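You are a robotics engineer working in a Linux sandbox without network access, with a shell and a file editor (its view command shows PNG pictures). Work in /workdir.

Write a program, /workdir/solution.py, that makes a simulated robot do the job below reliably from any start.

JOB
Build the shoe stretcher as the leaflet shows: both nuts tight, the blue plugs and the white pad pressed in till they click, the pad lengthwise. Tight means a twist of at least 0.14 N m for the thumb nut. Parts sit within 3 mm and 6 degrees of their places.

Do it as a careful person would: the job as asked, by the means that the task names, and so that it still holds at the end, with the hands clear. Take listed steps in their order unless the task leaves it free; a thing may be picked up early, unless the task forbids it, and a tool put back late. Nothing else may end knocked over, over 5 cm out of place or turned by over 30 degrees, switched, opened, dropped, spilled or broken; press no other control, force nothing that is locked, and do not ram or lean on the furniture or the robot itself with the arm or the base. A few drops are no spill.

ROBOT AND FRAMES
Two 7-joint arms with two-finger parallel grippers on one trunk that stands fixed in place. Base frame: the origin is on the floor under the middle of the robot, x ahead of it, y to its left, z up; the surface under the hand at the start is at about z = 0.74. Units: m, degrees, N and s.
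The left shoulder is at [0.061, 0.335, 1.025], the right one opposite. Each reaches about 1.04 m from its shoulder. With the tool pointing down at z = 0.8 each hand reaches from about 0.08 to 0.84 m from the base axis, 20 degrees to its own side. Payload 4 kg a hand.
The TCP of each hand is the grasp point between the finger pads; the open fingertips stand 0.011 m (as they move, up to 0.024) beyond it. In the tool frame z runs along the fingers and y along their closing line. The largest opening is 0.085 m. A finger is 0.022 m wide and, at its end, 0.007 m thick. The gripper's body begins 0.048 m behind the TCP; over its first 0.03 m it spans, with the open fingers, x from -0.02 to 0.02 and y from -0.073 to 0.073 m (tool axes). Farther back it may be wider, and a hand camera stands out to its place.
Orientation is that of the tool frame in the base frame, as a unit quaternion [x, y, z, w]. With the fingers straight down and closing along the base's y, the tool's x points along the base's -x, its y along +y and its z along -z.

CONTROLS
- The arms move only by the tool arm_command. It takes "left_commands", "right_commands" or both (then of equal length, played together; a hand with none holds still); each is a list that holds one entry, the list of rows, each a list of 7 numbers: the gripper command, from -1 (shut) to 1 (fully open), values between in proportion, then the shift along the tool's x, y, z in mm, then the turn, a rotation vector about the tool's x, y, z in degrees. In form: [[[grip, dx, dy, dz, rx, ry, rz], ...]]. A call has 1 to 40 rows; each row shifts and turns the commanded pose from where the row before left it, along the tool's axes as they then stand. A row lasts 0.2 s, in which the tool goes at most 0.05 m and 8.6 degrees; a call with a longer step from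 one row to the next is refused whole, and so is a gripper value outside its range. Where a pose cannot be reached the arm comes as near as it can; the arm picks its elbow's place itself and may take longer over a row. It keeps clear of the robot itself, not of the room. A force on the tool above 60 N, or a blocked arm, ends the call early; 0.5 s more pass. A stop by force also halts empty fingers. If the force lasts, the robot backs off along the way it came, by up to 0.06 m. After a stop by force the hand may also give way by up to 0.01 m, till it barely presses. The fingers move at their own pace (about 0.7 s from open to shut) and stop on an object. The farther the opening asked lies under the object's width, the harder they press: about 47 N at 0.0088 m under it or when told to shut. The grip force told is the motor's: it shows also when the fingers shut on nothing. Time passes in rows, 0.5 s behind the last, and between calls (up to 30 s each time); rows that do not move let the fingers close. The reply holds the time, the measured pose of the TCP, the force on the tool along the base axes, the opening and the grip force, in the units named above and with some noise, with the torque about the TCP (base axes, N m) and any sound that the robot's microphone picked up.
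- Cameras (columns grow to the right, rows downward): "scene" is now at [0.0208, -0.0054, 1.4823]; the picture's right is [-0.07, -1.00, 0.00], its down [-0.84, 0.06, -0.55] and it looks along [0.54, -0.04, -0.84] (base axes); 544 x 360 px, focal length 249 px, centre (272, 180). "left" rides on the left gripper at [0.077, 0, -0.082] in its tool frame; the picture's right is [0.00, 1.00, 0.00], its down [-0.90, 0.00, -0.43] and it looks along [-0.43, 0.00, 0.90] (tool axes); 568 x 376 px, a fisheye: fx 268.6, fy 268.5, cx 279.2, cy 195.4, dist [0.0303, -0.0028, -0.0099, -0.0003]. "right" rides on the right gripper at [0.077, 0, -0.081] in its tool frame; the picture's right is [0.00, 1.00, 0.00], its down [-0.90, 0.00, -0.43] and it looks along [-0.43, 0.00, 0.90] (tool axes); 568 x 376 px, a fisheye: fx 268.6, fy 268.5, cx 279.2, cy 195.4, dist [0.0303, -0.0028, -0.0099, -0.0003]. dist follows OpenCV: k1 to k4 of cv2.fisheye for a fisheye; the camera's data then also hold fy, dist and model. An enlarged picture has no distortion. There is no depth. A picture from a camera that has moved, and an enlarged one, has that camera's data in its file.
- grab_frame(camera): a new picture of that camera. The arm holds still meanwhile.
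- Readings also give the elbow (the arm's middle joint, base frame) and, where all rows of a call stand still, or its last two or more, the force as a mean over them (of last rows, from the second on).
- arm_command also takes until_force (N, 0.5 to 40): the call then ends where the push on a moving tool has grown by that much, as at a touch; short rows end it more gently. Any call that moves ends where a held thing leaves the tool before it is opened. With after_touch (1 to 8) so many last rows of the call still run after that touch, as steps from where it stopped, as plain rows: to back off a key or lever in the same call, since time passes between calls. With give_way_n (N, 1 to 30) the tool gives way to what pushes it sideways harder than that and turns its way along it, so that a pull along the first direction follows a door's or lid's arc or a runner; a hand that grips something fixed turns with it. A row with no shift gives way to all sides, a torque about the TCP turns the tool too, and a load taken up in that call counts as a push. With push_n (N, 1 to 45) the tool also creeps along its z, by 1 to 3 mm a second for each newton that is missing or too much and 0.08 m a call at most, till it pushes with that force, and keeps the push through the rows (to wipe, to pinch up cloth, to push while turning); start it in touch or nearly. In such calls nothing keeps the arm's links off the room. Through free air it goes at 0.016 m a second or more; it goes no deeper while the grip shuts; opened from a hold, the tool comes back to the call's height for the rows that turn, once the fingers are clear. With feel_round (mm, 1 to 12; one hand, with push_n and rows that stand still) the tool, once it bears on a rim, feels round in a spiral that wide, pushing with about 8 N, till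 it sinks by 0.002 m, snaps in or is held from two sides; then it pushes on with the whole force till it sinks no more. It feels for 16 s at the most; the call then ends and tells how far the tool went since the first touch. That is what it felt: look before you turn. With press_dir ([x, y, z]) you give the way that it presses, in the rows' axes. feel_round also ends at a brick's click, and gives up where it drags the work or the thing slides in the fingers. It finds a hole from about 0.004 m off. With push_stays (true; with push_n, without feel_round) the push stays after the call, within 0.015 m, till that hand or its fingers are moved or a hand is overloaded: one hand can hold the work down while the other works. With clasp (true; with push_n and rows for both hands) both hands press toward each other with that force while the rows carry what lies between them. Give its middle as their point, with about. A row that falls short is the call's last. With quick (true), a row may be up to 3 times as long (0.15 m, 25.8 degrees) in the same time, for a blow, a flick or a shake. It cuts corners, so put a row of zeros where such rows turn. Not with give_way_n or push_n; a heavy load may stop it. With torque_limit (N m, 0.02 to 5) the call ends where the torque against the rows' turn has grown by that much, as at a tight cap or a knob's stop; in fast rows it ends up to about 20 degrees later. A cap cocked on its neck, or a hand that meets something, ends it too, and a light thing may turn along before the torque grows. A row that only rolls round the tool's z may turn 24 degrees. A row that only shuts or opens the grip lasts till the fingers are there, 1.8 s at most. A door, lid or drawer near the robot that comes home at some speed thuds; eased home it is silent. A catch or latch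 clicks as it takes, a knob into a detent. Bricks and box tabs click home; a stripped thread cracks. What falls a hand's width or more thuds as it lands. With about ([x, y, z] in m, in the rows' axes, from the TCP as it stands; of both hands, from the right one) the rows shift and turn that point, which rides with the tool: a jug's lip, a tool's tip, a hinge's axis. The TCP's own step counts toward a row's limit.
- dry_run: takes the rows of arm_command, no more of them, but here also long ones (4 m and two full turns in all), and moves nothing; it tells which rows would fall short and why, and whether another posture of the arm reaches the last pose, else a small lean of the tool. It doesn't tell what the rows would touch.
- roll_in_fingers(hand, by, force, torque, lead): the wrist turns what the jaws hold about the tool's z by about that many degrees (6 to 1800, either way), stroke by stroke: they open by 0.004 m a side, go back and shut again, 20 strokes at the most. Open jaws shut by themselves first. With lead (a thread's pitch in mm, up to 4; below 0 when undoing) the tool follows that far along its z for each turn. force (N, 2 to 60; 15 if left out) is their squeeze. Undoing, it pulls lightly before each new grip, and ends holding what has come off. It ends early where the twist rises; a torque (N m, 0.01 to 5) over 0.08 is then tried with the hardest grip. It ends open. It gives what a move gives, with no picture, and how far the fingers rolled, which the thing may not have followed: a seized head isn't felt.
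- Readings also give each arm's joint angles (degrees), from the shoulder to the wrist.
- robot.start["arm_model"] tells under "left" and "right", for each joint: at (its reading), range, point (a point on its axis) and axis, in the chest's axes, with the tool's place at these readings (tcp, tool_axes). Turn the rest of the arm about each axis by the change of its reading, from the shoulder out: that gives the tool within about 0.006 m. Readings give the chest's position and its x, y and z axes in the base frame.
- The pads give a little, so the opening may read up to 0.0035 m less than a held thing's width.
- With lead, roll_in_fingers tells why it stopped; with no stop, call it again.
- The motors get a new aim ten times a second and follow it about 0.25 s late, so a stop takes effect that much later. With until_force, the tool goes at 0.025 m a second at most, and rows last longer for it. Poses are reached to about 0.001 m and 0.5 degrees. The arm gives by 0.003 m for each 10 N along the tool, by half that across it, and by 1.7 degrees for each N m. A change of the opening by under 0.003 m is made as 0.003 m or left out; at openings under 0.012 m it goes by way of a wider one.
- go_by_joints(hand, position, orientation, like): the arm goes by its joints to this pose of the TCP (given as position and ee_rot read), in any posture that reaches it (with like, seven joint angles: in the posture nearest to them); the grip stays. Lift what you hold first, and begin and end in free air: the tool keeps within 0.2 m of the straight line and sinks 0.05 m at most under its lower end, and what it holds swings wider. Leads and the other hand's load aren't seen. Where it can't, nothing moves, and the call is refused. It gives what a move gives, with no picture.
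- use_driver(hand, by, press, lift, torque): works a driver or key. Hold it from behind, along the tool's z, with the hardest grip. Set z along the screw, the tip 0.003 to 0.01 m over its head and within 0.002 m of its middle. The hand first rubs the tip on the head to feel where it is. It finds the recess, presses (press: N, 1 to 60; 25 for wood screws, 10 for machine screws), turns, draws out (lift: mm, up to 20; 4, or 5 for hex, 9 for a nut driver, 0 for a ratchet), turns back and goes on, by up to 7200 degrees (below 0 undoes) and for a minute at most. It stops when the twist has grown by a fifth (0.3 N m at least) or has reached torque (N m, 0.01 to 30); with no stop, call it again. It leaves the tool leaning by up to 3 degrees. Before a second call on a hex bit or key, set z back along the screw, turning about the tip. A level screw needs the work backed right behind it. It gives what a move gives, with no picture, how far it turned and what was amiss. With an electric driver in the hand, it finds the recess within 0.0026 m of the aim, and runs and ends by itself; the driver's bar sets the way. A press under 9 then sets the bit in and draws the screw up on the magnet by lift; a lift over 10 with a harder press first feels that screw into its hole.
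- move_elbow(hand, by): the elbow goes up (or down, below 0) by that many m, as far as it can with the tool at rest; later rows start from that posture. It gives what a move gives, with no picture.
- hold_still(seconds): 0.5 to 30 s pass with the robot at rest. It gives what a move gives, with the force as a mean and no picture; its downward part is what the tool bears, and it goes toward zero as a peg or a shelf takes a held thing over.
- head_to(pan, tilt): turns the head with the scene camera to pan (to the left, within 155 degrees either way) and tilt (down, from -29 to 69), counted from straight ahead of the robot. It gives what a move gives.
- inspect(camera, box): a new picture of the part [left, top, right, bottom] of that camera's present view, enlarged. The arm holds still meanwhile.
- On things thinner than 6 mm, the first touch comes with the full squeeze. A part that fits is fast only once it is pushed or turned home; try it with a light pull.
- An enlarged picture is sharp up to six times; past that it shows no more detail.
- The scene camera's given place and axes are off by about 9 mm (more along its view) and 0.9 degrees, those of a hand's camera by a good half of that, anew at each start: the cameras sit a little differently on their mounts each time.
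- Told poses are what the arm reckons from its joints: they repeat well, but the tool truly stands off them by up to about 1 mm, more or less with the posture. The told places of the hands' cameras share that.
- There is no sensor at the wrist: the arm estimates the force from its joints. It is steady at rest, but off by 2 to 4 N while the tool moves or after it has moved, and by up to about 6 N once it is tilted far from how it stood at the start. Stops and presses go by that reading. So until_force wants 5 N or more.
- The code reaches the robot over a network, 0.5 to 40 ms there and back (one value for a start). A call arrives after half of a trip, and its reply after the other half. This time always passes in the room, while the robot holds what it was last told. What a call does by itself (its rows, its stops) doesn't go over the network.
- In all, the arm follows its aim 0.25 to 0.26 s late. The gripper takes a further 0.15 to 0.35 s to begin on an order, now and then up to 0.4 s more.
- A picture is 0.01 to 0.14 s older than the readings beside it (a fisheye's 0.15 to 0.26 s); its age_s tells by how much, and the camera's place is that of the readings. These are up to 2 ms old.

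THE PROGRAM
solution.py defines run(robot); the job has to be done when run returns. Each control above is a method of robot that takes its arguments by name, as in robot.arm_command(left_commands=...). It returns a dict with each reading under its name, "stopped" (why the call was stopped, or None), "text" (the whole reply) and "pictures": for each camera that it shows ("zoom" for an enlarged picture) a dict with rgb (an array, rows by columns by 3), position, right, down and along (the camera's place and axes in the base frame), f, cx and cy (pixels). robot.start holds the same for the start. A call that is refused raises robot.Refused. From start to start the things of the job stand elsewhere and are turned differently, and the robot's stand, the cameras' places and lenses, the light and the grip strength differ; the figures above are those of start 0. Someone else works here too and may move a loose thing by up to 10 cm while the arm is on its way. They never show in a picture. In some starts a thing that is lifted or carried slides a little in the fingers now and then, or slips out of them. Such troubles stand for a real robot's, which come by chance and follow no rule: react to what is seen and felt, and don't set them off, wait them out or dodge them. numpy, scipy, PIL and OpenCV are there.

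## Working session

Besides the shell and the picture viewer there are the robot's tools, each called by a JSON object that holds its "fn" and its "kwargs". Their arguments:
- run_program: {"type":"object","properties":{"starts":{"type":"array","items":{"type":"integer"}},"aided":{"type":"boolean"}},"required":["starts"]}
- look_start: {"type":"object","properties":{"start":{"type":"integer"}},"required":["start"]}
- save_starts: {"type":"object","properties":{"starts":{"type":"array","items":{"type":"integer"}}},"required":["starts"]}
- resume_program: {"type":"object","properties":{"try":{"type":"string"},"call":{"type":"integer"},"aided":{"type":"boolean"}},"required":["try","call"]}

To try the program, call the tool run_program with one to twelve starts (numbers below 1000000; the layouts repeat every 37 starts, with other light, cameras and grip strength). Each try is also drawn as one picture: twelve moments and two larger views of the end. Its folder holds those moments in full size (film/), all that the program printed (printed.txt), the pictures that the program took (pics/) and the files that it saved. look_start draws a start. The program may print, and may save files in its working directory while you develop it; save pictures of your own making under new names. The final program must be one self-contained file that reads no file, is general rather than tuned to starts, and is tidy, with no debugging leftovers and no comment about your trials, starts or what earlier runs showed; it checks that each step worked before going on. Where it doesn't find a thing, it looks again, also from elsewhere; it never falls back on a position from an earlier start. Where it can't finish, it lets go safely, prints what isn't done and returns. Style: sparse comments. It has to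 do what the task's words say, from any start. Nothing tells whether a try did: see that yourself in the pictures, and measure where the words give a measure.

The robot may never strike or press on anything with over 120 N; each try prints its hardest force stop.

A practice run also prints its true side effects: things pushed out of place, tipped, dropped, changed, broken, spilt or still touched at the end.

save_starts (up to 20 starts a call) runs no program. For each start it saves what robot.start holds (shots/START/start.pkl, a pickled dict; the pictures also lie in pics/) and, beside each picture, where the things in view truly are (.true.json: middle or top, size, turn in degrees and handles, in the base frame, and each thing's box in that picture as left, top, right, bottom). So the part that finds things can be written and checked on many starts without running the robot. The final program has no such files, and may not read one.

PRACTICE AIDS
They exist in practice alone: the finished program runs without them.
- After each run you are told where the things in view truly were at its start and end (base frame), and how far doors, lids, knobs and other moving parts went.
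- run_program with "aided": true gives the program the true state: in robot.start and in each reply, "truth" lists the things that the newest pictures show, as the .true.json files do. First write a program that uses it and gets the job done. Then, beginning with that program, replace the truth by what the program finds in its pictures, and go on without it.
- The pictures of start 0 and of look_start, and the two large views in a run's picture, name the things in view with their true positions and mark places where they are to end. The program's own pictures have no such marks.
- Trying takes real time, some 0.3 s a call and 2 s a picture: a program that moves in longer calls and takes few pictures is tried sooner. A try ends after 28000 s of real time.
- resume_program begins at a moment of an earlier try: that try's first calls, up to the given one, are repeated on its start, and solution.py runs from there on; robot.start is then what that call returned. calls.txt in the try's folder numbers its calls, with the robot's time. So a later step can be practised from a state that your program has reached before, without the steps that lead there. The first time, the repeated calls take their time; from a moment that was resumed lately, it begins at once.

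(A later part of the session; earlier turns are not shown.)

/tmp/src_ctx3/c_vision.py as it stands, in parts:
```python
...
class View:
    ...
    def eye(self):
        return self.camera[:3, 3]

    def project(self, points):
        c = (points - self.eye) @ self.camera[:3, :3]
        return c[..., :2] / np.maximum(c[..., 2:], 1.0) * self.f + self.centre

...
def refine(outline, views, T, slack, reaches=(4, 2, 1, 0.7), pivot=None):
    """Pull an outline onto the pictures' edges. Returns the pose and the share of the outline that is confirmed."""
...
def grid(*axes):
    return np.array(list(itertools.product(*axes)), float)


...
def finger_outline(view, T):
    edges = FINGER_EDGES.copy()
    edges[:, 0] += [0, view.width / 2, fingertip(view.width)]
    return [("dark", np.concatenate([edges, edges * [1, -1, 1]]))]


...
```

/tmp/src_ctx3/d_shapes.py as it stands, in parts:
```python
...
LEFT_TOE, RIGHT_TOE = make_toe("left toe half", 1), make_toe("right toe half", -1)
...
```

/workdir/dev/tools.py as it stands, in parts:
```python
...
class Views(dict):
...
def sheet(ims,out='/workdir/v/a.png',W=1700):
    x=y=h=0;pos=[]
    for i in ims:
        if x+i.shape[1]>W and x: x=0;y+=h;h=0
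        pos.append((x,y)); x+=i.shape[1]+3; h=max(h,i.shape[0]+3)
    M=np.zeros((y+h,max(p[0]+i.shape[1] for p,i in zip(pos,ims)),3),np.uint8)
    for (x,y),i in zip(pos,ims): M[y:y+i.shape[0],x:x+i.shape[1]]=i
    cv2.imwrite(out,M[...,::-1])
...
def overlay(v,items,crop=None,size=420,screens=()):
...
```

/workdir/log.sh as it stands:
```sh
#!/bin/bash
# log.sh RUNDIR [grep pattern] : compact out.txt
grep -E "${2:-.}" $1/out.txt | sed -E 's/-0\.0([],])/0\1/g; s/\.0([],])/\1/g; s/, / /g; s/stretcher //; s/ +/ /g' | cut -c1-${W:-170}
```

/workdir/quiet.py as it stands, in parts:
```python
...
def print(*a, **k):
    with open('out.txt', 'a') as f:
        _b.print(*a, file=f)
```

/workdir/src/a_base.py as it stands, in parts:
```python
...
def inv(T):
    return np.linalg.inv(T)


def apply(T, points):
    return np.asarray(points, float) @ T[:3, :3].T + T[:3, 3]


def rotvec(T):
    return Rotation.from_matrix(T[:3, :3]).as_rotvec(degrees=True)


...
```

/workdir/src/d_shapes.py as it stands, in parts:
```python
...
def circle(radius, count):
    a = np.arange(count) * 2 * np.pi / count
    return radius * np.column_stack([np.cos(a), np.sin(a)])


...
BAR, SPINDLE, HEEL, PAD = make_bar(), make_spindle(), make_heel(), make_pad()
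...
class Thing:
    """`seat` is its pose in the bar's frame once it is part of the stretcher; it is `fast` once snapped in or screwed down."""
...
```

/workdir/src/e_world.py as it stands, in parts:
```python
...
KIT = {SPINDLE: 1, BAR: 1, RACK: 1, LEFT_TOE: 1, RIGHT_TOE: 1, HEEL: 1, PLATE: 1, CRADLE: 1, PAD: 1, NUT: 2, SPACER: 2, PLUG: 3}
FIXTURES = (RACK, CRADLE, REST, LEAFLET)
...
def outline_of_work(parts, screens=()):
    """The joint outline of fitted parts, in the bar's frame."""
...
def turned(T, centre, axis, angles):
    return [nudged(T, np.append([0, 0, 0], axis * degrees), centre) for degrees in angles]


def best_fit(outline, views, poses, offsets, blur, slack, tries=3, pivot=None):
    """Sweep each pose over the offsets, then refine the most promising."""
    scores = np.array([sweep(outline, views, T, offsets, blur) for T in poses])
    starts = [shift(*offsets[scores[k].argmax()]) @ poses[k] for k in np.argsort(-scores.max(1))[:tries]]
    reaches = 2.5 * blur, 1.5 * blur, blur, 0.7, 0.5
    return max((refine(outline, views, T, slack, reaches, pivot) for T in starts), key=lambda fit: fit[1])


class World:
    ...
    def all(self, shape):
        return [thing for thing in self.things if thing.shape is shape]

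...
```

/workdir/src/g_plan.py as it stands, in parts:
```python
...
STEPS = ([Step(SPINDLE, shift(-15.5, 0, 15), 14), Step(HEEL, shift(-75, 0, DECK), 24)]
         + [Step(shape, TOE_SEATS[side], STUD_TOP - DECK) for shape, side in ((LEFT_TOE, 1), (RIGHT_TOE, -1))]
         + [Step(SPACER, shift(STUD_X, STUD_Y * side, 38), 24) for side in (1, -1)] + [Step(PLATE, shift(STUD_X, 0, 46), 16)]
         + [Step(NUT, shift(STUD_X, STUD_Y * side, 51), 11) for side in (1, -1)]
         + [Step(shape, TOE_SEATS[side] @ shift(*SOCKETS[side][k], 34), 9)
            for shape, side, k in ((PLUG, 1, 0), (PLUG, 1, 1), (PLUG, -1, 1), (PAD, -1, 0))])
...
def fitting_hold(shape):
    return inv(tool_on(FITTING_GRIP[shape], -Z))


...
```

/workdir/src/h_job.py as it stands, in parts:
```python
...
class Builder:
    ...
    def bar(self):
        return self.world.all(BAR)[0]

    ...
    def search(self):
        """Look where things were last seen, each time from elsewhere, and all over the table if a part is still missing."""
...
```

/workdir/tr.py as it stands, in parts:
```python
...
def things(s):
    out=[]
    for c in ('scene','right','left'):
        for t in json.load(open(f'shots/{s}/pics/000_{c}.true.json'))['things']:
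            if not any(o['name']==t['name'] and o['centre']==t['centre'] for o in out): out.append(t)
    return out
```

```bash
cd /workdir; for s in 1 2 4 7; do echo "--- $s"; ./log.sh runs/033_start$s "TROUBLE|>>|missing .'" | grep -v "heard: snap"; done; ./log.sh runs/033_start1 | grep -v travel | tail -n 16 | head -10; echo; ./log.sh runs/033_start2 | grep -v travel | sed -n '/checkpoint 7/,$p' | head -32
```

```text
--- 1
!! TROUBLE 1 the right arm was stopped on its way 414
!! TROUBLE 2 there is no place for the instep pad 417
!! TROUBLE 3 there is no place for the instep pad 420
!! TROUBLE 4 there is no place for the instep pad 423
!! TROUBLE 5 there is no place for the instep pad 426
!! TROUBLE 6 there is no place for the instep pad 429
!! TROUBLE 7 there is no place for the instep pad 432
!! TROUBLE 8 there is no place for the instep pad 435
--- 2
!! TROUBLE 1 the place for the left toe half is out of reach 158
!! TROUBLE 1 the thumb nut is not where it was 347
!! TROUBLE 2 the thumb nut slipped out of the fingers 360
!! TROUBLE 3 the thumb nut does not run down 393
!! TROUBLE 4 the thumb nut does not run down 411
!! TROUBLE 5 the thumb nut does not run down 425
!! TROUBLE 6 the thumb nut does not run down 436
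!! TROUBLE 7 the thumb nut does not run down 447
!! TROUBLE 8 the thumb nut does not run down 462
--- 4
!! TROUBLE 1 the heel block is not where it was 66
!! TROUBLE 1 the left toe half hangs on its pins 146
!! TROUBLE 1 the pressure plug is not where it was 371
!! TROUBLE 2 the left hand has no free way 387
--- 7
 >> right arm_command heard: thud [525. -75. 851.] 231.2
!! TROUBLE 1 the right toe half slipped out of the fingers 115
!! TROUBLE 2 the right toe half is not where it was 124
searched; missing ['right toe half']
!! TROUBLE 3 the right toe half was not found 149
!! TROUBLE 4 the right toe half is not where it was 172
!! TROUBLE 5 the left hand has no free way 178
!! TROUBLE 6 the left hand has no free way 178
!! TROUBLE 7 the left hand has no free way 178
!! TROUBLE 8 the left hand has no free way 178
work 85 [0.6 -0.1 0 0 0 -0.5] 0.95
height 85 [0 0 -0.1 0 0 -0.1] 1.0 1.7 1.0
== checkpoint 12 call 395 1808s
confirm instep pad 86 [0 0 -0.5 0 0 -1] 1.0
pick right instep pad [ 773.29 -166.97 751.78] lean 10.0 True 14 [0.6 0.2 0.4 0.1 0.1 0.1] None
hold instep pad 87 kept [-0.2 -0.1 0.1 0 0 1.5] 0.93 slid [-3.8 0.6 -0.3 -0.1 15.6 0.7] 0.8
pass 88 [ 1.3 -1.3 -0.9] 0.96 [0.4 0.9 0. ] [-0.4 -0.9 -0. ]
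both 33.9 19.5 [-2.8 -0.8 -1. ] [-0.1 0.4 -0.1 -0.2 -0.2 -0.4]
!! TROUBLE 1 the right arm was stopped on its way 414
!! TROUBLE 2 there is no place for the instep pad 417

== checkpoint 7 call 345 746s
confirm thumb nut 75 [-8.5 9.7 0.4 0 0 0] 0.0
!! TROUBLE 1 the thumb nut is not where it was 347
confirm thumb nut 76 [-0.1 -0.5 0.2 0 0 0] 1.0
searched; missing []
confirm thumb nut 78 [0.8 0.2 0.2 0 0 0] 1.0
pick left thumb nut [821.72 211.29 746. ] lean 20.0 False 14 [0 -0.2 0.1 -0.4 0.1 0] None
!! TROUBLE 2 the thumb nut slipped out of the fingers 360
confirm thumb nut 79 [-0.2 0.9 0 0 0 0] 0.96
searched; missing []
confirm thumb nut 81 [-3.2 -2.1 0.1 0 0 0] 0.78
pick left thumb nut [697.65 225.16 746. ] lean 0.0 True 14 [0.4 -0.3 0 0 -0.1 0] None
hold thumb nut 82 kept [-1 0.1 -0.2 0 0 0.1] 0.62 slid [-1.2 0.1 1 0 19.2 0.1] 0.8
work 83 [-0.9 1.4 0 0 0 0.3] 0.86
aimed (0 0) [ 0.2 0.1 12.7] [-0.1 0.1 -0.1] [ 0.8 -1.2 0. ] 
spiral [ 0.9 -0.7 9.2] [-0. 0. -0.2] [3.3 0.6 1.1] 
 sinks -0.3 [ 0.6 -1.9 1.1]
roll 2.1 None ['fingers rolled: 540.0' 'strokes: 4']
roll 2.0 None ['fingers rolled: 870.0' 'strokes: 6']
roll 6.3 the grip shut on nothing ['fingers rolled: 0.0' 'strokes: 0']
work 84 [2.2 0 0 0 0 0.2] 0.88
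height 84 [0.6 -1 -1.8 0.1 0.1 -0.1] 0.91 6.2 0.59
roll 9.2 the jaws are shut and hold nothing ['fingers rolled: 0.0' 'strokes: 0']
work 85 [-0.1 -0.1 0 0 0 -0.1] 0.94
height 85 [0.7 -0.9 -1.7 0.1 0.1 -0.1] 0.93 7.9 0.6
!! TROUBLE 3 the thumb nut does not run down 393
searched; missing []
work 86 [-1.6 3.1 0 0 0 0.3] 0.86
height 86 [0.2 0.7 -1.3 0 0 -0.1] 0.89 3.1 0.46
roll -0.2 None ['fingers rolled: 540.0' 'strokes: 4']
roll 2.8 None ['fingers rolled: 870.0' 'strokes: 6']
roll 3.4 None ['fingers rolled: 900.0' 'strokes: 6']
```

```bash
cd /workdir && ./log.sh runs/033_start7 | grep -v travel | sed -n '/checkpoint 3/,$p' | head -40; ./log.sh runs/033_start7 | grep  travel | tail -4
```

```text
== checkpoint 3 call 108 254s
confirm right toe half 32 [-0.7 1.3 -0.1 0 0 -0.3] 0.89
pick right right toe half [ 611.41 -295.14 757.07] lean 0.0 True 14 [-0.6 -0.2 -0.4 0.2 0.1 0] None
 >> right arm_command heard: thud [525. -75. 851.] 231.2
!! TROUBLE 1 the right toe half slipped out of the fingers 115
find_work 33 [0.2 0.6 0 0 0 0.2] 0.88
confirm instep pad 33 [1.8 -0.9 0.1 0 0 0.1] 1.0
confirm thumb nut 33 [2.4 -1.9 0.1 0 0 0] 0.98
confirm pressure plug 33 [0 -1.2 -0.3 0 0 -4.5] 1.0
searched; missing []
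confirm right toe half 35 [-9 2.2 0.1 0 0 -2] 0.31
!! TROUBLE 2 the right toe half is not where it was 124
find_work 36 [-2.1 0.8 0 0 0 0.1] 0.81
confirm instep pad 36 [-3.4 1.3 0 0 0 0.1] 1.0
confirm thumb nut 36 [-3.4 0.6 0.1 0 0 0.1] 0.96
confirm pressure plug 36 [-2.1 1.6 0.1 0 0 1.9] 0.98
find_work 40 [1 0.3 0 0 0 -0.2] 0.67
confirm link plate 38 [-0.3 -0.1 -0.1 0 0 0] 0.92
confirm instep pad 39 [0.2 -0.4 -0.1 0 0 -0.9] 0.91
confirm thumb nut 38 [0.1 0.4 0.1 0 0 0] 1.0
confirm thumb nut 39 [1 1.1 -0.2 0 0 0] 0.74
confirm spacer ring 38 [-0.2 0.1 -0.1 0 0 0] 1.0
confirm spacer ring 38 [-0.2 0.1 0 0 0 0] 1.0
confirm pressure plug 45 [-0.3 0.3 0 0 0 0.1] 0.98
confirm pressure plug 43 [0 -0.2 0.1 0 0 -0.1] 1.0
confirm pressure plug 44 [2.1 -0.6 0.3 0 0 1.7] 0.99
searched; missing ['right toe half']
!! TROUBLE 3 the right toe half was not found 149
find_work 48 [0 0.2 0 0 0 0.2] 0.72
confirm link plate 46 [0.5 0.2 0.1 0 0 0.1] 0.98
confirm instep pad 47 [0.1 0.3 0 0 0 0.2] 0.89
confirm thumb nut 46 [-0.1 -0.5 0 0 0 0] 0.98
confirm thumb nut 47 [0.3 0 0 0 0 0] 0.81
confirm spacer ring 46 [0.3 0 0.2 0 0 0] 1.0
confirm spacer ring 46 [0.1 -0.3 0 0 0 0] 1.0
confirm pressure plug 52 [0.1 -0.6 0.2 0 0 -0.1] 0.98
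confirm pressure plug 52 [0.1 -0.1 0 0 0 0.3] 1.0
confirm pressure plug 52 [0.1 0.3 0 0 0 1.5] 1.0
searched; missing []
confirm right toe half 54 [-9.9 2 -0.1 0 0 2.7] 0.32
 travel left [0.1 1.1 0 -0.1 0.1 0.2] [ 71. 40. 39. 66. -8. 62. -41.] [ 45. 37. -15. 64. 32. 67. -65.]
 travel left [0.1 0.7 -1.2 0.2 -0.2 -0.5] [ 90. 41. 50. 68. -6. 77. -78.] [ 51. 38. -30. 66. 42. 88. -111.]
 travel left [-3.4 0.4 -2.9 -0.3 0.1 0.3] [ 7. 32. 40. 89. -22. 68. 37.] [-30. 29. -19. 87. 10. 65. 9.]
 travel left [0.2 -0.3 -0.1 0.2 0 -0.2] [ 7. 32. 40. 88. -21. 68. 37.] [-30. 29. -19. 87. 10. 65. 9.]
```

```bash
cd /workdir && cat > dev/show.py <<'E'
exec(open('/workdir/dev/tools.py').read())
size=int(os.environ.get('S',400)); ims=[]
for a in sys.argv[1:]:
    if a.isdigit(): ims.append(overlay(V[int(a)],[],size=size))
    else: V=Views(a)
sheet(ims,W=1650)
E
S=410 python3 dev/show.py runs/033_start7 33 35 runs/033_start2 78 81 82 83 84 86; ./log.sh runs/033_start1 | grep -B3 -A0 "TROUBLE 1"; sed -n 411,416p runs/033_start1/calls.txt; ./log.sh runs/033_start2 "roll" | tail -n +8
```

```text
 travel left [-0.6 0 -1 0.2 -0.1 0] [ -6. 88. -24. 34. -54. 104. 118.] [ -9. 89. -34. 34. -45. 102. 116.]
pass 88 [ 1.3 -1.3 -0.9] 0.96 [0.4 0.9 0. ] [-0.4 -0.9 -0. ]
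both 33.9 19.5 [-2.8 -0.8 -1. ] [-0.1 0.4 -0.1 -0.2 -0.2 -0.4]
!! TROUBLE 1 the right arm was stopped on its way 414
411 1278.4 s arm_command
412 1279.7 s arm_command
413 1281.6 s arm_command
414 1283.3 s arm_command
415 1284.6 s arm_command
416 1285.8 s arm_command
roll 2.7 None ['fingers rolled: 900.0' 'strokes: 6']
roll 3.9 None ['fingers rolled: 720.0' 'strokes: 5']
roll 0.1 None ['fingers rolled: 540.0' 'strokes: 4']
roll 2.8 None ['fingers rolled: 870.0' 'strokes: 6']
roll 11.7 the grip shut on nothing ['fingers rolled: 540.0' 'strokes: 4']
roll 0.0 None ['fingers rolled: 540.0' 'strokes: 4']
roll 6.1 the grip shut on nothing ['fingers rolled: 510.0' 'strokes: 4']
roll -0.6 None ['fingers rolled: 540.0' 'strokes: 4']
roll 6.8 the grip shut on nothing ['fingers rolled: 510.0' 'strokes: 4']
roll 0.7 None ['fingers rolled: 540.0' 'strokes: 4']
roll 3.4 None ['fingers rolled: 870.0' 'strokes: 6']
roll 2.0 None ['fingers rolled: 900.0' 'strokes: 6']
roll 7.0 the grip shut on nothing ['fingers rolled: 540.0' 'strokes: 4']
```

View /workdir/v/a.png

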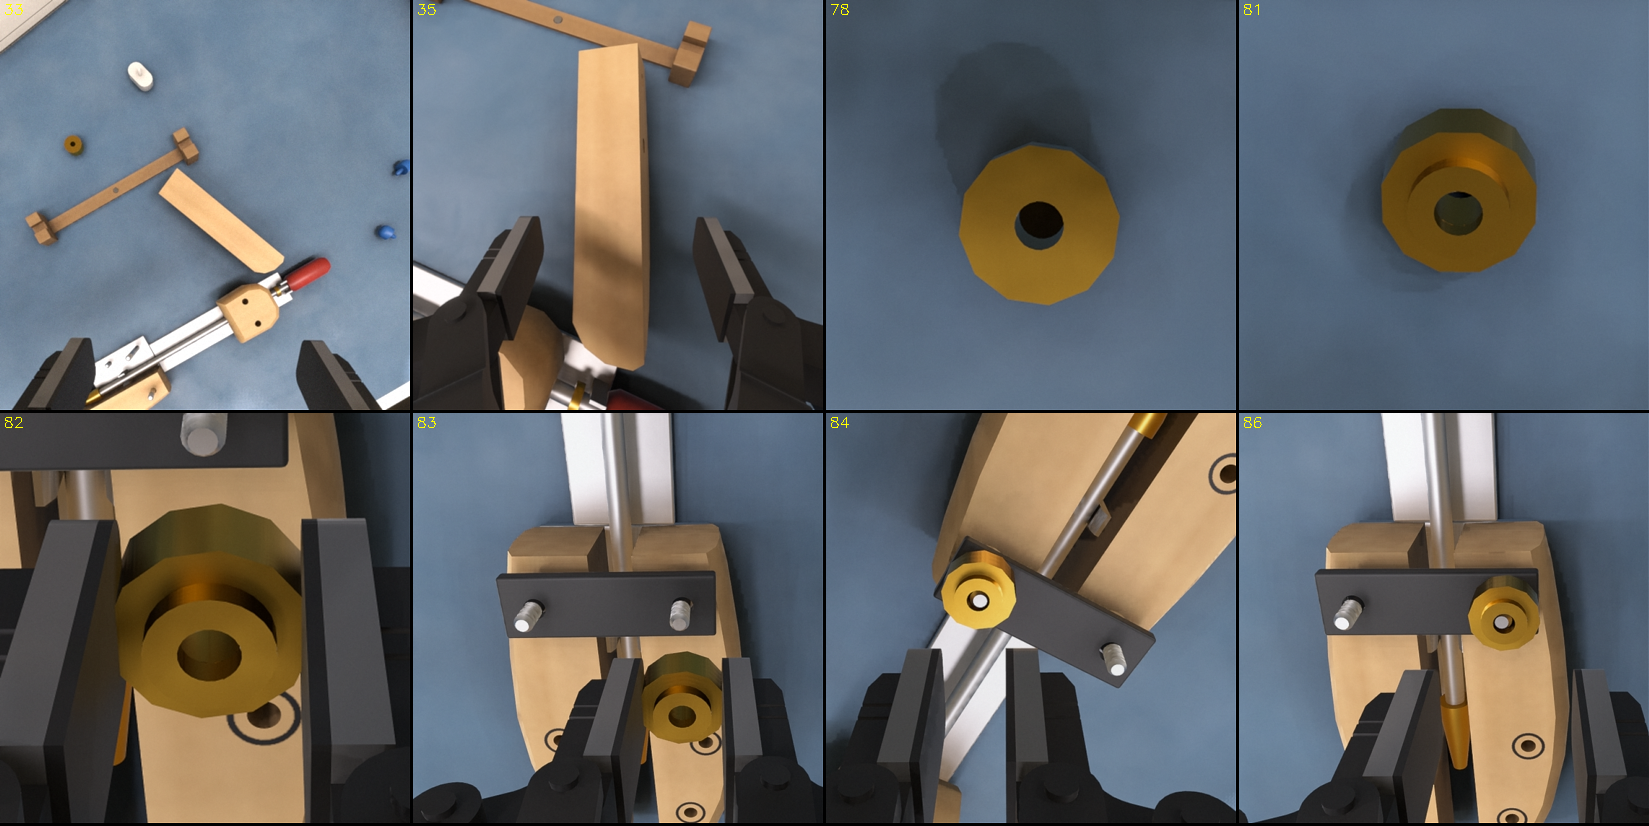

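```bash
cd /workdir
./log.sh runs/033_start2 | grep -v travel | sed -n '/checkpoint 2/,/checkpoint 3/p' | cut -c1-130 | head -24; echo; ./log.sh runs/033_start4 | grep -v travel | sed -n '/checkpoint 2/,/TROUBLE/p' | cut -c1-130; for s in 1 2 4 7; do echo -n "start $s offers: "; grep -E "checkpoint|aimed" runs/033_start$s/out.txt | awk '/checkpoint/{printf " [%s]",$3} /aimed/{printf "*"}'; echo; done
```

```text
== checkpoint 2 call 95 187s
confirm left toe half 28 [-0.5 0.9 0 0 0 -0.5] 1.0
pick right left toe half [ 796.38 -204.74 757.12] lean 10.0 True 14 [0.2 0.2 0 0.2 -0.2 0.3] None
hold left toe half 29 kept [0.6 1.6 0 0 0 -1.2] 0.41 slid [-0.5 0.6 1.9 0 -4.8 0.8] 0.44
work 30 [0.3 -3.7 0 0 0 -0.1] 1.0
aimed (0 0) [-0.2 -0.2 60.1] [ 0.4 0.4 -0. ] [-0.5 -0.9 -0.1] 
spiral [-0.4 0.8 56.5] [ 0.5 0.6 -0. ] [0. 2.3 2.4] 
 sinks -0.9 [ 2.2 -1.3 3.3]
hold left toe half 31 kept [1.5 0 0 0 0 1] 0.27 slid [0 0.1 0.4 0.1 7.2 0.5] 0.69
hold left toe half 32 kept [-1.1 0.7 0 0 0 1] 0.55 slid [-0.4 0.2 0.7 0.1 -0.2 0.5] 0.68
work 33 [-0.7 0.1 0 0 0 -0.1] 0.98
aimed (1.3 0) [ 0.5 -0.3 60.2] [ 0.3 -0.2 -0.2] [0. 0.5 0.8] 
spiral [ 0.5 -0.1 56.4] [ 0.2 0.4 -0.3] [-1.8 -0.6 1.1] 
 sinks -0.9 [-0.8 -1.5 0.5]
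hold left toe half 34 kept [0.8 -0.3 0 0 0 0.1] 0.27 slid [0.1 -0.7 1 0.1 10.7 -0.2] 0.82
hold left toe half 35 kept [-0.1 0 0 0 0 0.1] 0.79 slid [0 -0.1 0 0.1 0.2 0] 0.79
work 36 [0 0 0 0 0 0] 0.99
aimed (-1.3 0) [-0.4 -0.1 60.1] [ 0.3 0. -0.3] [ 0.1 0.3 -2. ] 
spiral [-0. 0.1 56.1] [ 0.2 0.2 -0.2] [2.4 1.4 1.5] 
 sinks -1.8 [ 2.7 -1.5 -2.3]
hold left toe half 37 kept [0.8 -0.1 0 0 0 -0.3] 0.32 slid [-2.7 -0.5 3 -0.1 4.6 1] 0.82
hold left toe half 38 kept [0.1 0 0 0 0 0] 0.83 slid [0.2 0.1 -0.1 0.1 0.1 -0.2] 0.85
work 39 [-1.5 -0.1 0 0 0 -0.2] 0.85
aimed (2.6 0) [ 0.2 0.3 60.2] [ 0.1 -0.3 0.1] [ 0.7 1.5 -1.9] 

== checkpoint 2 call 121 296s
confirm left toe half 29 [-1.4 0.6 0 0 0 -0.3] 0.9
pick right left toe half [ 680.32 -275.19 757.08] lean 0.0 True 9 [0 -0.2 -0.8 0.4 -0.2 0.1] None
hold left toe half 30 kept [-0.1 0.3 0 0 0 0] 0.93 slid [-0.7 0.2 0.8 0.1 -0.6 -0.1] 0.97
work 31 [-0.5 3.2 0 0 0 0] 1.0
aimed (0 0) [-0.3 -0.1 60.2] [-0.3 -0.2 0. ] [-0.3 -2.6 -1.7] 
spiral [-0.7 -0.4 55.6] [-0.3 -0.2 0. ] [-3.1 -0.8 0. ] 
 sinks 0.2 [-1.2 2. 0.5]
hold left toe half 32 kept [0 0 0 0 0 0] 0.96 slid [-0.5 -0.1 0.6 0.1 -0.4 0] 1.0
 sinks -0.3 [ 0.4 -0.2 0.4]
hold left toe half 33 kept [0 0 0 0 0 0] 0.98 slid [-0.5 0 0.6 0.1 -0.4 0] 1.0
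 lowered -0.7 [ 0.3 2.1 -0.1] []
seated [ 0. -0.4 5.3] [-0.3 -0.2 -0.1] [-2. 0.8 -0.1] 
work 34 [-0.1 0.1 0 0 0 0.1] 1.0
height 34 [-0.1 0.1 0.1 -0.2 -0.1 -0.5] 0.79 3.8 1.0
!! TROUBLE 1 the left toe half hangs on its pins 146
start 1 offers:  [survey] [0]* [1]* [2]* [3]* [4]* [5]** [6]* [7]* [8]* [9]* [10]* [11]* [12]
start 2 offers:  [survey] [0]* [1]* [2]******** [3]* [4]*** [5]* [6]***** [7]*
start 4 offers:  [survey] [0]* [1]**** [2]** [3]* [4]** [5]** [6]* [7]** [8]** [9]* [10]* [11]* [12]*
start 7 offers:  [survey] [0]* [1]* [2]* [3]
```

```bash
cd /workdir && cat > dev/offers.py <<'E'
import sys,re
for r in sys.argv[1:]:
    L=open(r+'/out.txt').read().split('\n'); print('---',r,[l for l in L if l.startswith('survey')]); hold=work=hand=''; out=''
    for l in L:
        l=re.sub(r' +',' ',l.replace(', ',' ').replace('-0.0','0').replace('stretcher ','')); l=re.sub(r'\.0\b','',l)
        if l.startswith(' travel'): hand=l.split()[1][0]
        if l.startswith('hold'): hold=l[5:]
        if l.startswith('work'): work=l.split()[-1]
        if l.startswith('aimed (0 0)'): out+=f'\n{hand} {hold} w{work} '
        if l.startswith('aimed'): out+='*'
        if 'TROUBLE' in l: out+=' !'
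        if l.startswith(' press') and 'snap' in l: out+=' snap'+l.split()[1]
        if l.startswith(' feel'): out+='f'
        if l.startswith('roll'): out+='r'
        if l.startswith('tight'): out+=' t'+re.search(r'rolled: (-?\d+)',l)[1]
    print(out[1:])
E
python3 dev/offers.py runs/033_start{1,2,4}; cat > /tmp/t.py <<'E'
exec(open('/workdir/dev/tools.py').read())
ims=[]
for r,n,sh in (('2',29,LEFT_TOE),('2',31,LEFT_TOE),('4',30,LEFT_TOE)):
    V=Views(f'runs/033_start{r}'); v=V[n]; v.camera=v.m['mount']; v.tool=np.eye(4); print(v.m['mount'][:3,3])
    im=overlay(v,[(sh,fitting_hold(sh))],size=540)
    for u in v.project(finger_outline(v,None)[0][1][:,0])*540/568: cv2.circle(im,tuple(u.round().astype(int)),1,(255,0,0),-1)
    ims.append(im)
sheet(ims)
E
python3 /tmp/t.py
```

```text
--- runs/033_start1 ['survey; missing [] [False, False]']
l spindle 19 kept [-1.1 0 0 0 0 0.5] 0.91 slid [-0.3 0.1 8.7 0 1.6 0] 1 w0.94 *
l heel block 25 kept [0.4 0 0 0 0 0.3] 0.91 slid [0.3 0 0.1 0 0.1 0.3] 0.91 w0.95 *
r left toe half 29 kept [0.4 0.2 0 0 -0.1 0.1] 0.96 slid [0.3 0.2 0.1 0.1 -0.3 0.1] 0.96 w0.96 *
r right toe half 35 kept [0.5 -0.1 0 0 -0.1 -0.1] 0.92 slid [0.5 -0.1 0 0 -0.4 -0.1] 0.93 w1 *
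l spacer ring 41 kept [0.3 0 -0.1 0 0 0.2] 0.98 slid [0.3 0 -0.1 0 0.4 0] 0.98 w0.85 *
l spacer ring 46 kept [0.3 0 0 0 0 -0.1] 0.98 slid [0.3 0 -0.1 0 0.5 0] 0.98 w0.75 **
l link plate 53 kept [-1.8 0 0.4 0 0 0] 1 slid [-2 -0.1 0.9 0 -0.3 -0.1] 1 w0.87 *
l thumb nut 57 kept [0.5 0 -0.1 0 0 0.3] 0.81 slid [-4.2 0 4.9 0 -5.2 0.1] 0.94 w0.78 *rrr t51 t2
l thumb nut 62 kept [0 -0.1 0.1 0 0 -0.4] 0.81 slid [-3.6 0 4 0 -3.2 -0.1] 0.94 w0.92 *rrr t51 t1
r pressure plug 69 kept [0.1 0 0 0 0 0.4] 1 slid [-1.3 0 2 0 6 -0.2] 1 w0.88 * snap23
l pressure plug 75 kept [-0.6 0 0.5 0 0 0.2] 0.97 slid [-0.9 0 1 0 -1.7 0.3] 1 w0.94 * snap23
l pressure plug 83 kept [0.1 0 0.2 0 0 -0.1] 0.97 slid [-0.4 0 0.9 0 2.4 0] 1 w0.96 * snap23 ! ! ! ! ! ! ! !
--- runs/033_start2 ['survey; missing [] [False, False]']
l spindle 19 kept [-1.6 0.1 0 0 0 0.5] 0.6 slid [-2.2 -0.1 8.9 0 -1.8 -0.4] 0.71 w0.97 *
l heel block 25 kept [0.1 0.1 0 0 0 0] 0.89 slid [0 0.1 0 0.1 -0.1 0.1] 0.9 w0.81 *
r left toe half 29 kept [0.6 1.6 0 0 0 -1.2] 0.41 slid [-0.5 0.6 1.9 0 -4.8 0.8] 0.44 w1 ***** !
l left toe half 46 kept [-1.7 0.2 0 0 0 0.2] 1 slid [-1.9 0.2 0.4 0 -0.1 0.1] 1 w0.99 ***
r right toe half 58 kept [0.6 -0.1 0 0 0 0] 0.95 slid [0.5 -0.1 0.1 0.1 0 0] 0.95 w0.98 *
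l spacer ring 64 kept [-0.3 0 -0.1 0 0 -0.4] 0.95 slid [-1.9 -0.1 1.9 0 -2.2 0.1] 0.95 w0.83 ***f
l spacer ring 68 kept [-0.8 0 0.1 0 0 0.2] 0.95 slid [-1.3 0 0.9 0 -0.5 -0.1] 0.96 w0.92 *
l link plate 72 kept [-0.9 0 1.4 0 0.1 0] 1 slid [-1.1 -0.1 1.9 0 -0.1 0] 1 w0.91 ***** ! !
l thumb nut 82 kept [-1 0.1 -0.2 0 0 0.1] 0.62 slid [-1.2 0.1 1 0 19.2 0.1] 0.8 w0.86 *rrrr !rrrrr !rrr !rr !rr !rrrr !
--- runs/033_start4 ['survey; missing [] [False, False]']
l spindle 19 kept [1.4 0 0 0 0 0.3] 0.82 slid [3 0 9.4 0 5.8 0.1] 0.68 w0.97 * !
l heel block 26 kept [0.6 -1.4 0 0 0 6.3] 0.8 slid [0.7 -0.1 -0.2 -0.1 -1.8 1.8] 0.58 w0.89 ****ffffff
r left toe half 30 kept [-0.1 0.3 0 0 0 0] 0.93 slid [-0.7 0.2 0.8 0.1 -0.6 -0.1] 0.97 w1 * !
r left toe half 36 kept [1.7 -0.1 0 0 0 -0.6] 0.67 slid [-3.6 0.2 5.6 -0.2 -3.7 0.1] 0.96 w1 *
r right toe half 42 kept [-0.5 0 0 0 -0.1 -0.4] 0.93 slid [-0.5 0 0 0.1 -0.4 -0.4] 0.93 w0.91 *
l spacer ring 48 kept [0 0 0 0 0 -0.1] 1 slid [0 0 0 0 0.1 0] 1 w0.78 **ff
l spacer ring 52 kept [0 0 0 0 0 -0.2] 1 slid [0 0 0 0 0.2 -0.1] 1 w0.87 **
l link plate 58 kept [0.9 0 0.5 0 0 -0.1] 1 slid [0.7 0 0.7 0.1 -0.1 -0.1] 1 w0.88 *
l thumb nut 62 kept [-0.1 0 -0.4 0 0 -0.2] 0.83 slid [-4.1 0 3.7 0 -4.8 0.1] 0.95 w0.86 **rrrr t44 t1
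l thumb nut 67 kept [-0.5 0 0.1 0 0 0] 0.81 slid [-4.9 -0.1 4.5 0 -4.5 0.2] 0.97 w0.95 **rrr t44 t1 ! !
r pressure plug 80 kept [-0.9 0 0 0 0 0.2] 1 slid [-2.4 0 2.1 0 4.3 0.1] 1 w0.87 * snap23
l pressure plug 86 kept [-0.4 0 -0.3 0 0 -1.1] 1 slid [-0.6 0 -0.1 0 1.5 -0.3] 1 w0.94 * snap30
l pressure plug 92 kept [-0.1 0 -0.7 0 0 -1.2] 1 slid [-0.5 0 -0.3 0 1.9 -0.4] 1 w0.95 * snap30
l instep pad 98 kept [1.8 0.2 -1.6 0 0 5.1] 0.96 slid [0.3 -0.6 0 -0.2 4.7 4.8] 0.86 w0.82 * snap32
[ 73.8   -3.   -62.41]
[ 73.8   -3.   -62.41]
[ 75.35   3.04 -82.41]
```

View /workdir/v/a.png

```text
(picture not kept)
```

```bash
cd /workdir && cat >> dev/tools.py <<'E'
def delta(A,B,p=None):
    p=A[:3,3] if p is None else p
    D=B@inv(A); return np.concatenate([apply(D,p)-p,rotvec(D)]).round(2)
def dbg(*a): pass
def load_world(f):
    st=pickle.load(open(f,'rb')); w=World(); SH={s.name:s for s in (*KIT,*FIXTURES)}
    for nm,p,s in st['things']:
        t=Thing(SH[nm],p); t.seat=s if s is None else next((q.seat for q in STEPS if np.allclose(q.seat,s)),s); w.things.append(t)
    w.table=ConvexHull(st['table']); return w
E
cat > dev/t_z.py <<'E'
exec(open('/workdir/dev/tools.py').read())
import re
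for r in sys.argv[1:]:
    V=Views(r); txt=open(r+'/out.txt').read(); print(r)
    for k in range(1,9):
        m=re.search(rf'checkpoint {k} .*?\nwork (\d+)',txt,re.S)
        if not m: continue
        w=load_world(f'{r}/ck_{k}.pkl'); bar=w.all(BAR)[0]; v=V[int(m[1])]; st=STEPS[k]
        p=apply(bar.pose,st.seat[:3,3]+st.entry*Z); o=outline_of_work(w.work)
        T,s=best_fit(o,[v],turned(bar.pose,p,Z,(-1.5,0,1.5)),grid(range(-7,8),range(-7,8),[0]),1,(3,3,.1,.02,.02,2),2,p)
        p=apply(T,st.seat[:3,3]+st.entry*Z)
        U,s2=refine(o,[v],T,(3,3,3,.02,.02,2),(2,1,.7,.5,.5),p)
        tops=lambda view,T:[(t,e) for t,e,_ in BAR.marks[-6:] if np.linalg.norm(e[:,0].mean(0)-st.seat[:3,3]-st.entry*Z)<30]
        W_,s3=refine(tops,[v],T,(3,3,.01,.02,.02,.02),(1.2,1,.7,.5),p)
        R=v.tool[:3,:3].T
        print(' ',k,v.m['hand'][0],round(s,2),'zfree',R@delta(T,U,p)[:3],round(s2,2),'tops',R@delta(T,W_,p)[:3],round(s3,2))
E
python3 dev/t_z.py runs/033_start{1,2,4}; ./log.sh runs/033_start4 | grep -v travel | sed -n '/checkpoint 4/,/checkpoint 6/p' | cut -c1-100 | grep -vE "confirm|hold|work"
```

```text
runs/033_start1
  1 l 0.72 zfree [-0.02  0.13 -0.85] 0.7 tops [-0.28  0.06 -0.  ] 1.0
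  2 r 0.63 zfree [ 0.01  0.18 -0.78] 0.63 tops [-0.05  0.02  0.  ] 1.0
  3 r 0.72 zfree [ 0.02 -0.09 -0.61] 0.72 tops [-0.06  0.03  0.  ] 1.0
  4 l 0.82 zfree [ 0.21  0.09 -0.36] 0.82 tops [-0.59 -0.21 -0.  ] 1.0
  5 l 0.7 zfree [-0.01 -0.    0.03] 0.7 tops [ 0.14  0.29 -0.  ] 1.0
  6 l 0.65 zfree [ 0.05 -0.01 -0.1 ] 0.65 tops [-0.43  0.23  0.  ] 0.61
  7 l 0.7 zfree [-0.08 -0.01  0.05] 0.69 tops [-0.44 -0.1   0.  ] 1.0
  8 l 0.81 zfree [ 0.23 -0.05 -0.4 ] 0.81 tops [0.03 0.03 0.  ] 1.0
runs/033_start2
  1 l 0.56 zfree [0.   0.   0.02] 0.55 tops [ 0.05 -0.01 -0.  ] 0.61
  2 r 0.61 zfree [-0.    0.11 -0.38] 0.62 tops [ 0.02 -0.19 -0.  ] 1.0
  3 r 0.64 zfree [ 0.01 -0.07 -0.31] 0.64 tops [ 0.06 -0.11  0.  ] 1.0
  4 l 0.84 zfree [ 0.04  0.02 -0.08] 0.83 tops [-0.31  0.06 -0.  ] 0.64
  5 l 0.92 zfree [-0.02  0.01  0.06] 0.91 tops [ 0.17 -0.11  0.  ] 0.93
  6 l 0.63 zfree [-0.11  0.02  0.32] 0.63 tops [-0.81 -0.29  0.  ] 0.39
  7 l 0.85 zfree [-0.    0.01  0.  ] 0.85 tops [-0.5  -0.39 -0.  ] 0.86
runs/033_start4
  1 l 0.65 zfree [ 0.15 -0.03 -0.39] 0.63 tops [ 0.01 -0.02 -0.  ] 0.93
  2 r 0.62 zfree [-0.03  0.18 -0.61] 0.62 tops [-0.03 -0.06  0.  ] 1.0
  3 r 0.65 zfree [ 0.02 -0.03 -0.22] 0.64 tops [-0.   -0.03  0.  ] 1.0
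  4 l 0.74 zfree [ 0.61  0.28 -1.24] 0.75 tops [-0.49 -0.12 -0.  ] 0.71
  5 l 0.8 zfree [ 0.06 -0.05 -0.14] 0.8 tops [-0.   -0.24 -0.  ] 0.71
  6 l 0.66 zfree [ 0.16 -0.02 -0.4 ] 0.67 tops [-0.19  0.17  0.  ] 0.64
  7 l 0.75 zfree [ 0.12  0.03 -0.19] 0.75 tops [-0.41 -0.27  0.  ] 1.0
  8 l 0.87 zfree [-0.01  0.06  0.07] 0.88 tops [ 0.28  0.13 -0.  ] 0.86
== checkpoint 4 call 196 497s
pick left spacer ring [694.25 150.21 744.02] lean 0.0 True 14 [0.1 -0.2 -0.2 0 0 -0.1] None
aimed (0 0) [-0.4 0.2 26.9] [-0.4 0.3 -0.1] [-0.4 -0.4 1. ] 
spiral [-0.1 0.7 24.1] [-0.1 0.2 0.1] [-0.5 0.8 4.7] 
 sinks 6.8 [-1.2 1.3 -0.6]
aimed (1.3 0) [ 0.1 0.6 25.8] [ 0.2 0.1 -0.1] [-1. -0.1 -1. ] 
spiral [-0. 0.1 22.2] [ 0.1 0.1 -0.1] [-0.6 0.1 0.7] 
 sinks -0.5 [-0.5 1. 1.6]
 lowered 12.1 [0.1 2.1 0.8] []
 feel 0.7 0.0 [-0.8 1.9 3.5]
 feel 1.1 -1.4 [-0.4 1.1 1. ]
 lowered -1.0 [-0.4 0.3 0.7] []
seated [-0.1 0.6 -1. ] [ 0.1 -0.2 0. ] [-0.4 -0.3 0.7] 
height 50 [-0.1 0.2 -0.2 -0.1 0 0] 0.98 5.1 0.64
== checkpoint 5 call 228 586s
pick left spacer ring [737.78 177.51 744.01] lean 0.0 True 14 [-0.9 -0.1 -0.1 0.1 0 -0.4] None
aimed (0 0) [ 0.4 -0.4 26.3] [0. 0.3 0.1] [-1.8 1. 0.1] 
spiral [ 0.6 0.7 23.9] [0.1 0.2 0.1] [-3.3 -0.5 7.7] 
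 sinks 7.3 [-0.4 0.7 -0.8]
aimed (1.3 0) [-0.6 -0.6 25.9] [-0. -0.3 -0.4] [-2.7 0.3 -0.6] 
spiral [-0.3 -0.1 21.8] [-0. -0.3 -0.4] [-1.5 -0.9 0. ] 
 sinks -0.2 [ 0.1 1.2 -0.7]
 lowered 0.0 [-0.9 0.7 0.6] []
seated [0.4 0. 0. ] [-0.4 -0.2 -0.4] [-0.9 -0.7 0.6] STOP
height 54 [-0.1 0.1 0 0 0 0.1] 0.98 2.1 0.91
== checkpoint 6 call 256 655s
```

```bash
cd /workdir && ./log.sh runs/033_start4 | grep -v travel | sed -n '/checkpoint 12/,$p' | cut -c1-120; ./log.sh runs/033_start4 | grep -v travel | sed -n '/checkpoint 1 /,/checkpoint 2/p' | grep -vE "feel|spiral" | cut -c1-120;  S=410 python3 dev/show.py runs/033_start4 25 26 28 34 97 98 100 101
```

```text
== checkpoint 12 call 491 2089s
confirm instep pad 95 [0.8 2 0 0 0 -2.2] 0.77
pick right instep pad [ 703.69 -117.01 757.13] lean 0.0 True 14 [-0.3 0.2 0.2 0.3 0.2 -0.2] None
hold instep pad 96 kept [-4.1 -0.8 0.2 0 0 5.5] 0.87 slid [-4.5 -0.6 0.9 -0.1 2.9 3] 0.93
pass 97 [-4.5 0.7 -0.2] 0.85 [ 0. 1. -0.] [ 0. -1. -0.]
both 33.5 18.9 [1.4 3.2 0.8] [1.6 0.5 0.3 0 0.2 0.3]
hold instep pad 98 kept [1.8 0.2 -1.6 0 0 5.1] 0.96 slid [0.3 -0.6 0 -0.2 4.7 4.8] 0.86
work 99 [-0.4 0.8 0 0 0 -0.1] 0.82
aimed (0 0) [-0. -0.4 10. ] [-0.1 0.1 0.1] [-1.9 -0.3 1.4] 
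spiral [0. 0.2 6.8] [-0.1 0.1 0.1] [-1.5 -0.3 0.3] 
 press 16 806.9 [-1.9 5.1 15.7] []
 press 23 806.5 [-3.2 6.8 23.3] []
 press 30 801.1 [ 3. 9.4 30.1] []
 press 38 801.0 [ 0.4 11.1 38.4] []
 press 45 801.0 [-1.3 11.5 45.6] []
work 100 [-0.6 -0.9 0 0 0 0.3] 0.9
height 100 [0 0.3 0.2 0.1 0 -5.3] 0.93 3.6 0.78
 press 20 817.0 [-3.4 5.6 19.6] []
 >> left arm_command heard: snap [379. -33. 816.] 1516.3
 press 32 816.0 [-4.1 8.8 31.6] ['heard: snap']
work 101 [0.2 -0.3 0 0 0 -0.2] 0.84
height 101 [0.6 0.1 1.5 0 0.1 1.2] 0.68 4.1 0.71
== checkpoint 1 call 63 138s
confirm heel block 22 [-2.9 0.8 0 0 0 -1.1] 0.53
!! TROUBLE 1 the heel block is not where it was 66
confirm link plate 23 [0.1 0.1 0 0 0 -0.1] 0.95
confirm instep pad 23 [-1.2 0.5 -0.2 0 0 0.7] 1.0
confirm thumb nut 24 [0.1 1.5 0.1 0 0 0] 0.78
confirm spacer ring 23 [0.3 0.6 0.2 0 0 0] 0.94
confirm spacer ring 23 [0.6 -0.6 0.4 0 0 0] 0.95
searched; missing []
confirm heel block 25 [1.4 0.6 -0.1 0 0 -0.2] 0.97
pick left heel block [715. 68.72 763.05] lean 5.0 True 14 [-0.1 0.3 0.7 0.1 0 0] None
hold heel block 26 kept [0.6 -1.4 0 0 0 6.3] 0.8 slid [0.7 -0.1 -0.2 -0.1 -1.8 1.8] 0.58
work 27 [-0.1 -0.2 0 0 0 0.3] 0.89
aimed (0 0) [ 0.1 -0. 26.3] [-0.1 0. -0.1] [-2.1 0.8 -1.6] 
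 sinks 6.2 [-0.1 2.9 -0.5]
aimed (1.3 0) [ 0.3 0. 26.2] [-0.1 0. 0. ] [-0.9 -0. 0.2] 
 sinks 5.8 [-2. 1.8 -1.6]
aimed (-1.3 0) [ 0.1 0. 26.2] [0.5 0.4 0.4] [-1.9 1.2 -0.8] 
 sinks 6.2 [1.6 1.6 1.4]
aimed (2.6 0) [-0.5 0.1 26.1] [-0.1 -0.2 -0.1] [-2.1 -0.3 -0.6] 
 sinks 5.3 [0.2 1.7 2.5]
 lowered 21.3 [-0.1 2. 1.9] []
 lowered 20.4 [-0.5 -0.1 1.5] []
 lowered -1.4 [-0.7 2.4 0.5] []
seated [ 0.6 -0.1 -1.4] [ 0.1 -0.1 -0.1] [-2.5 -0.3 0.5] 
work 28 [0.7 -0.1 0 0 0 4] 0.97
height 28 [0.1 0.6 -0.2 -0.4 0.1 2] 0.99 1.3 0.99
== checkpoint 2 call 121 296s
```

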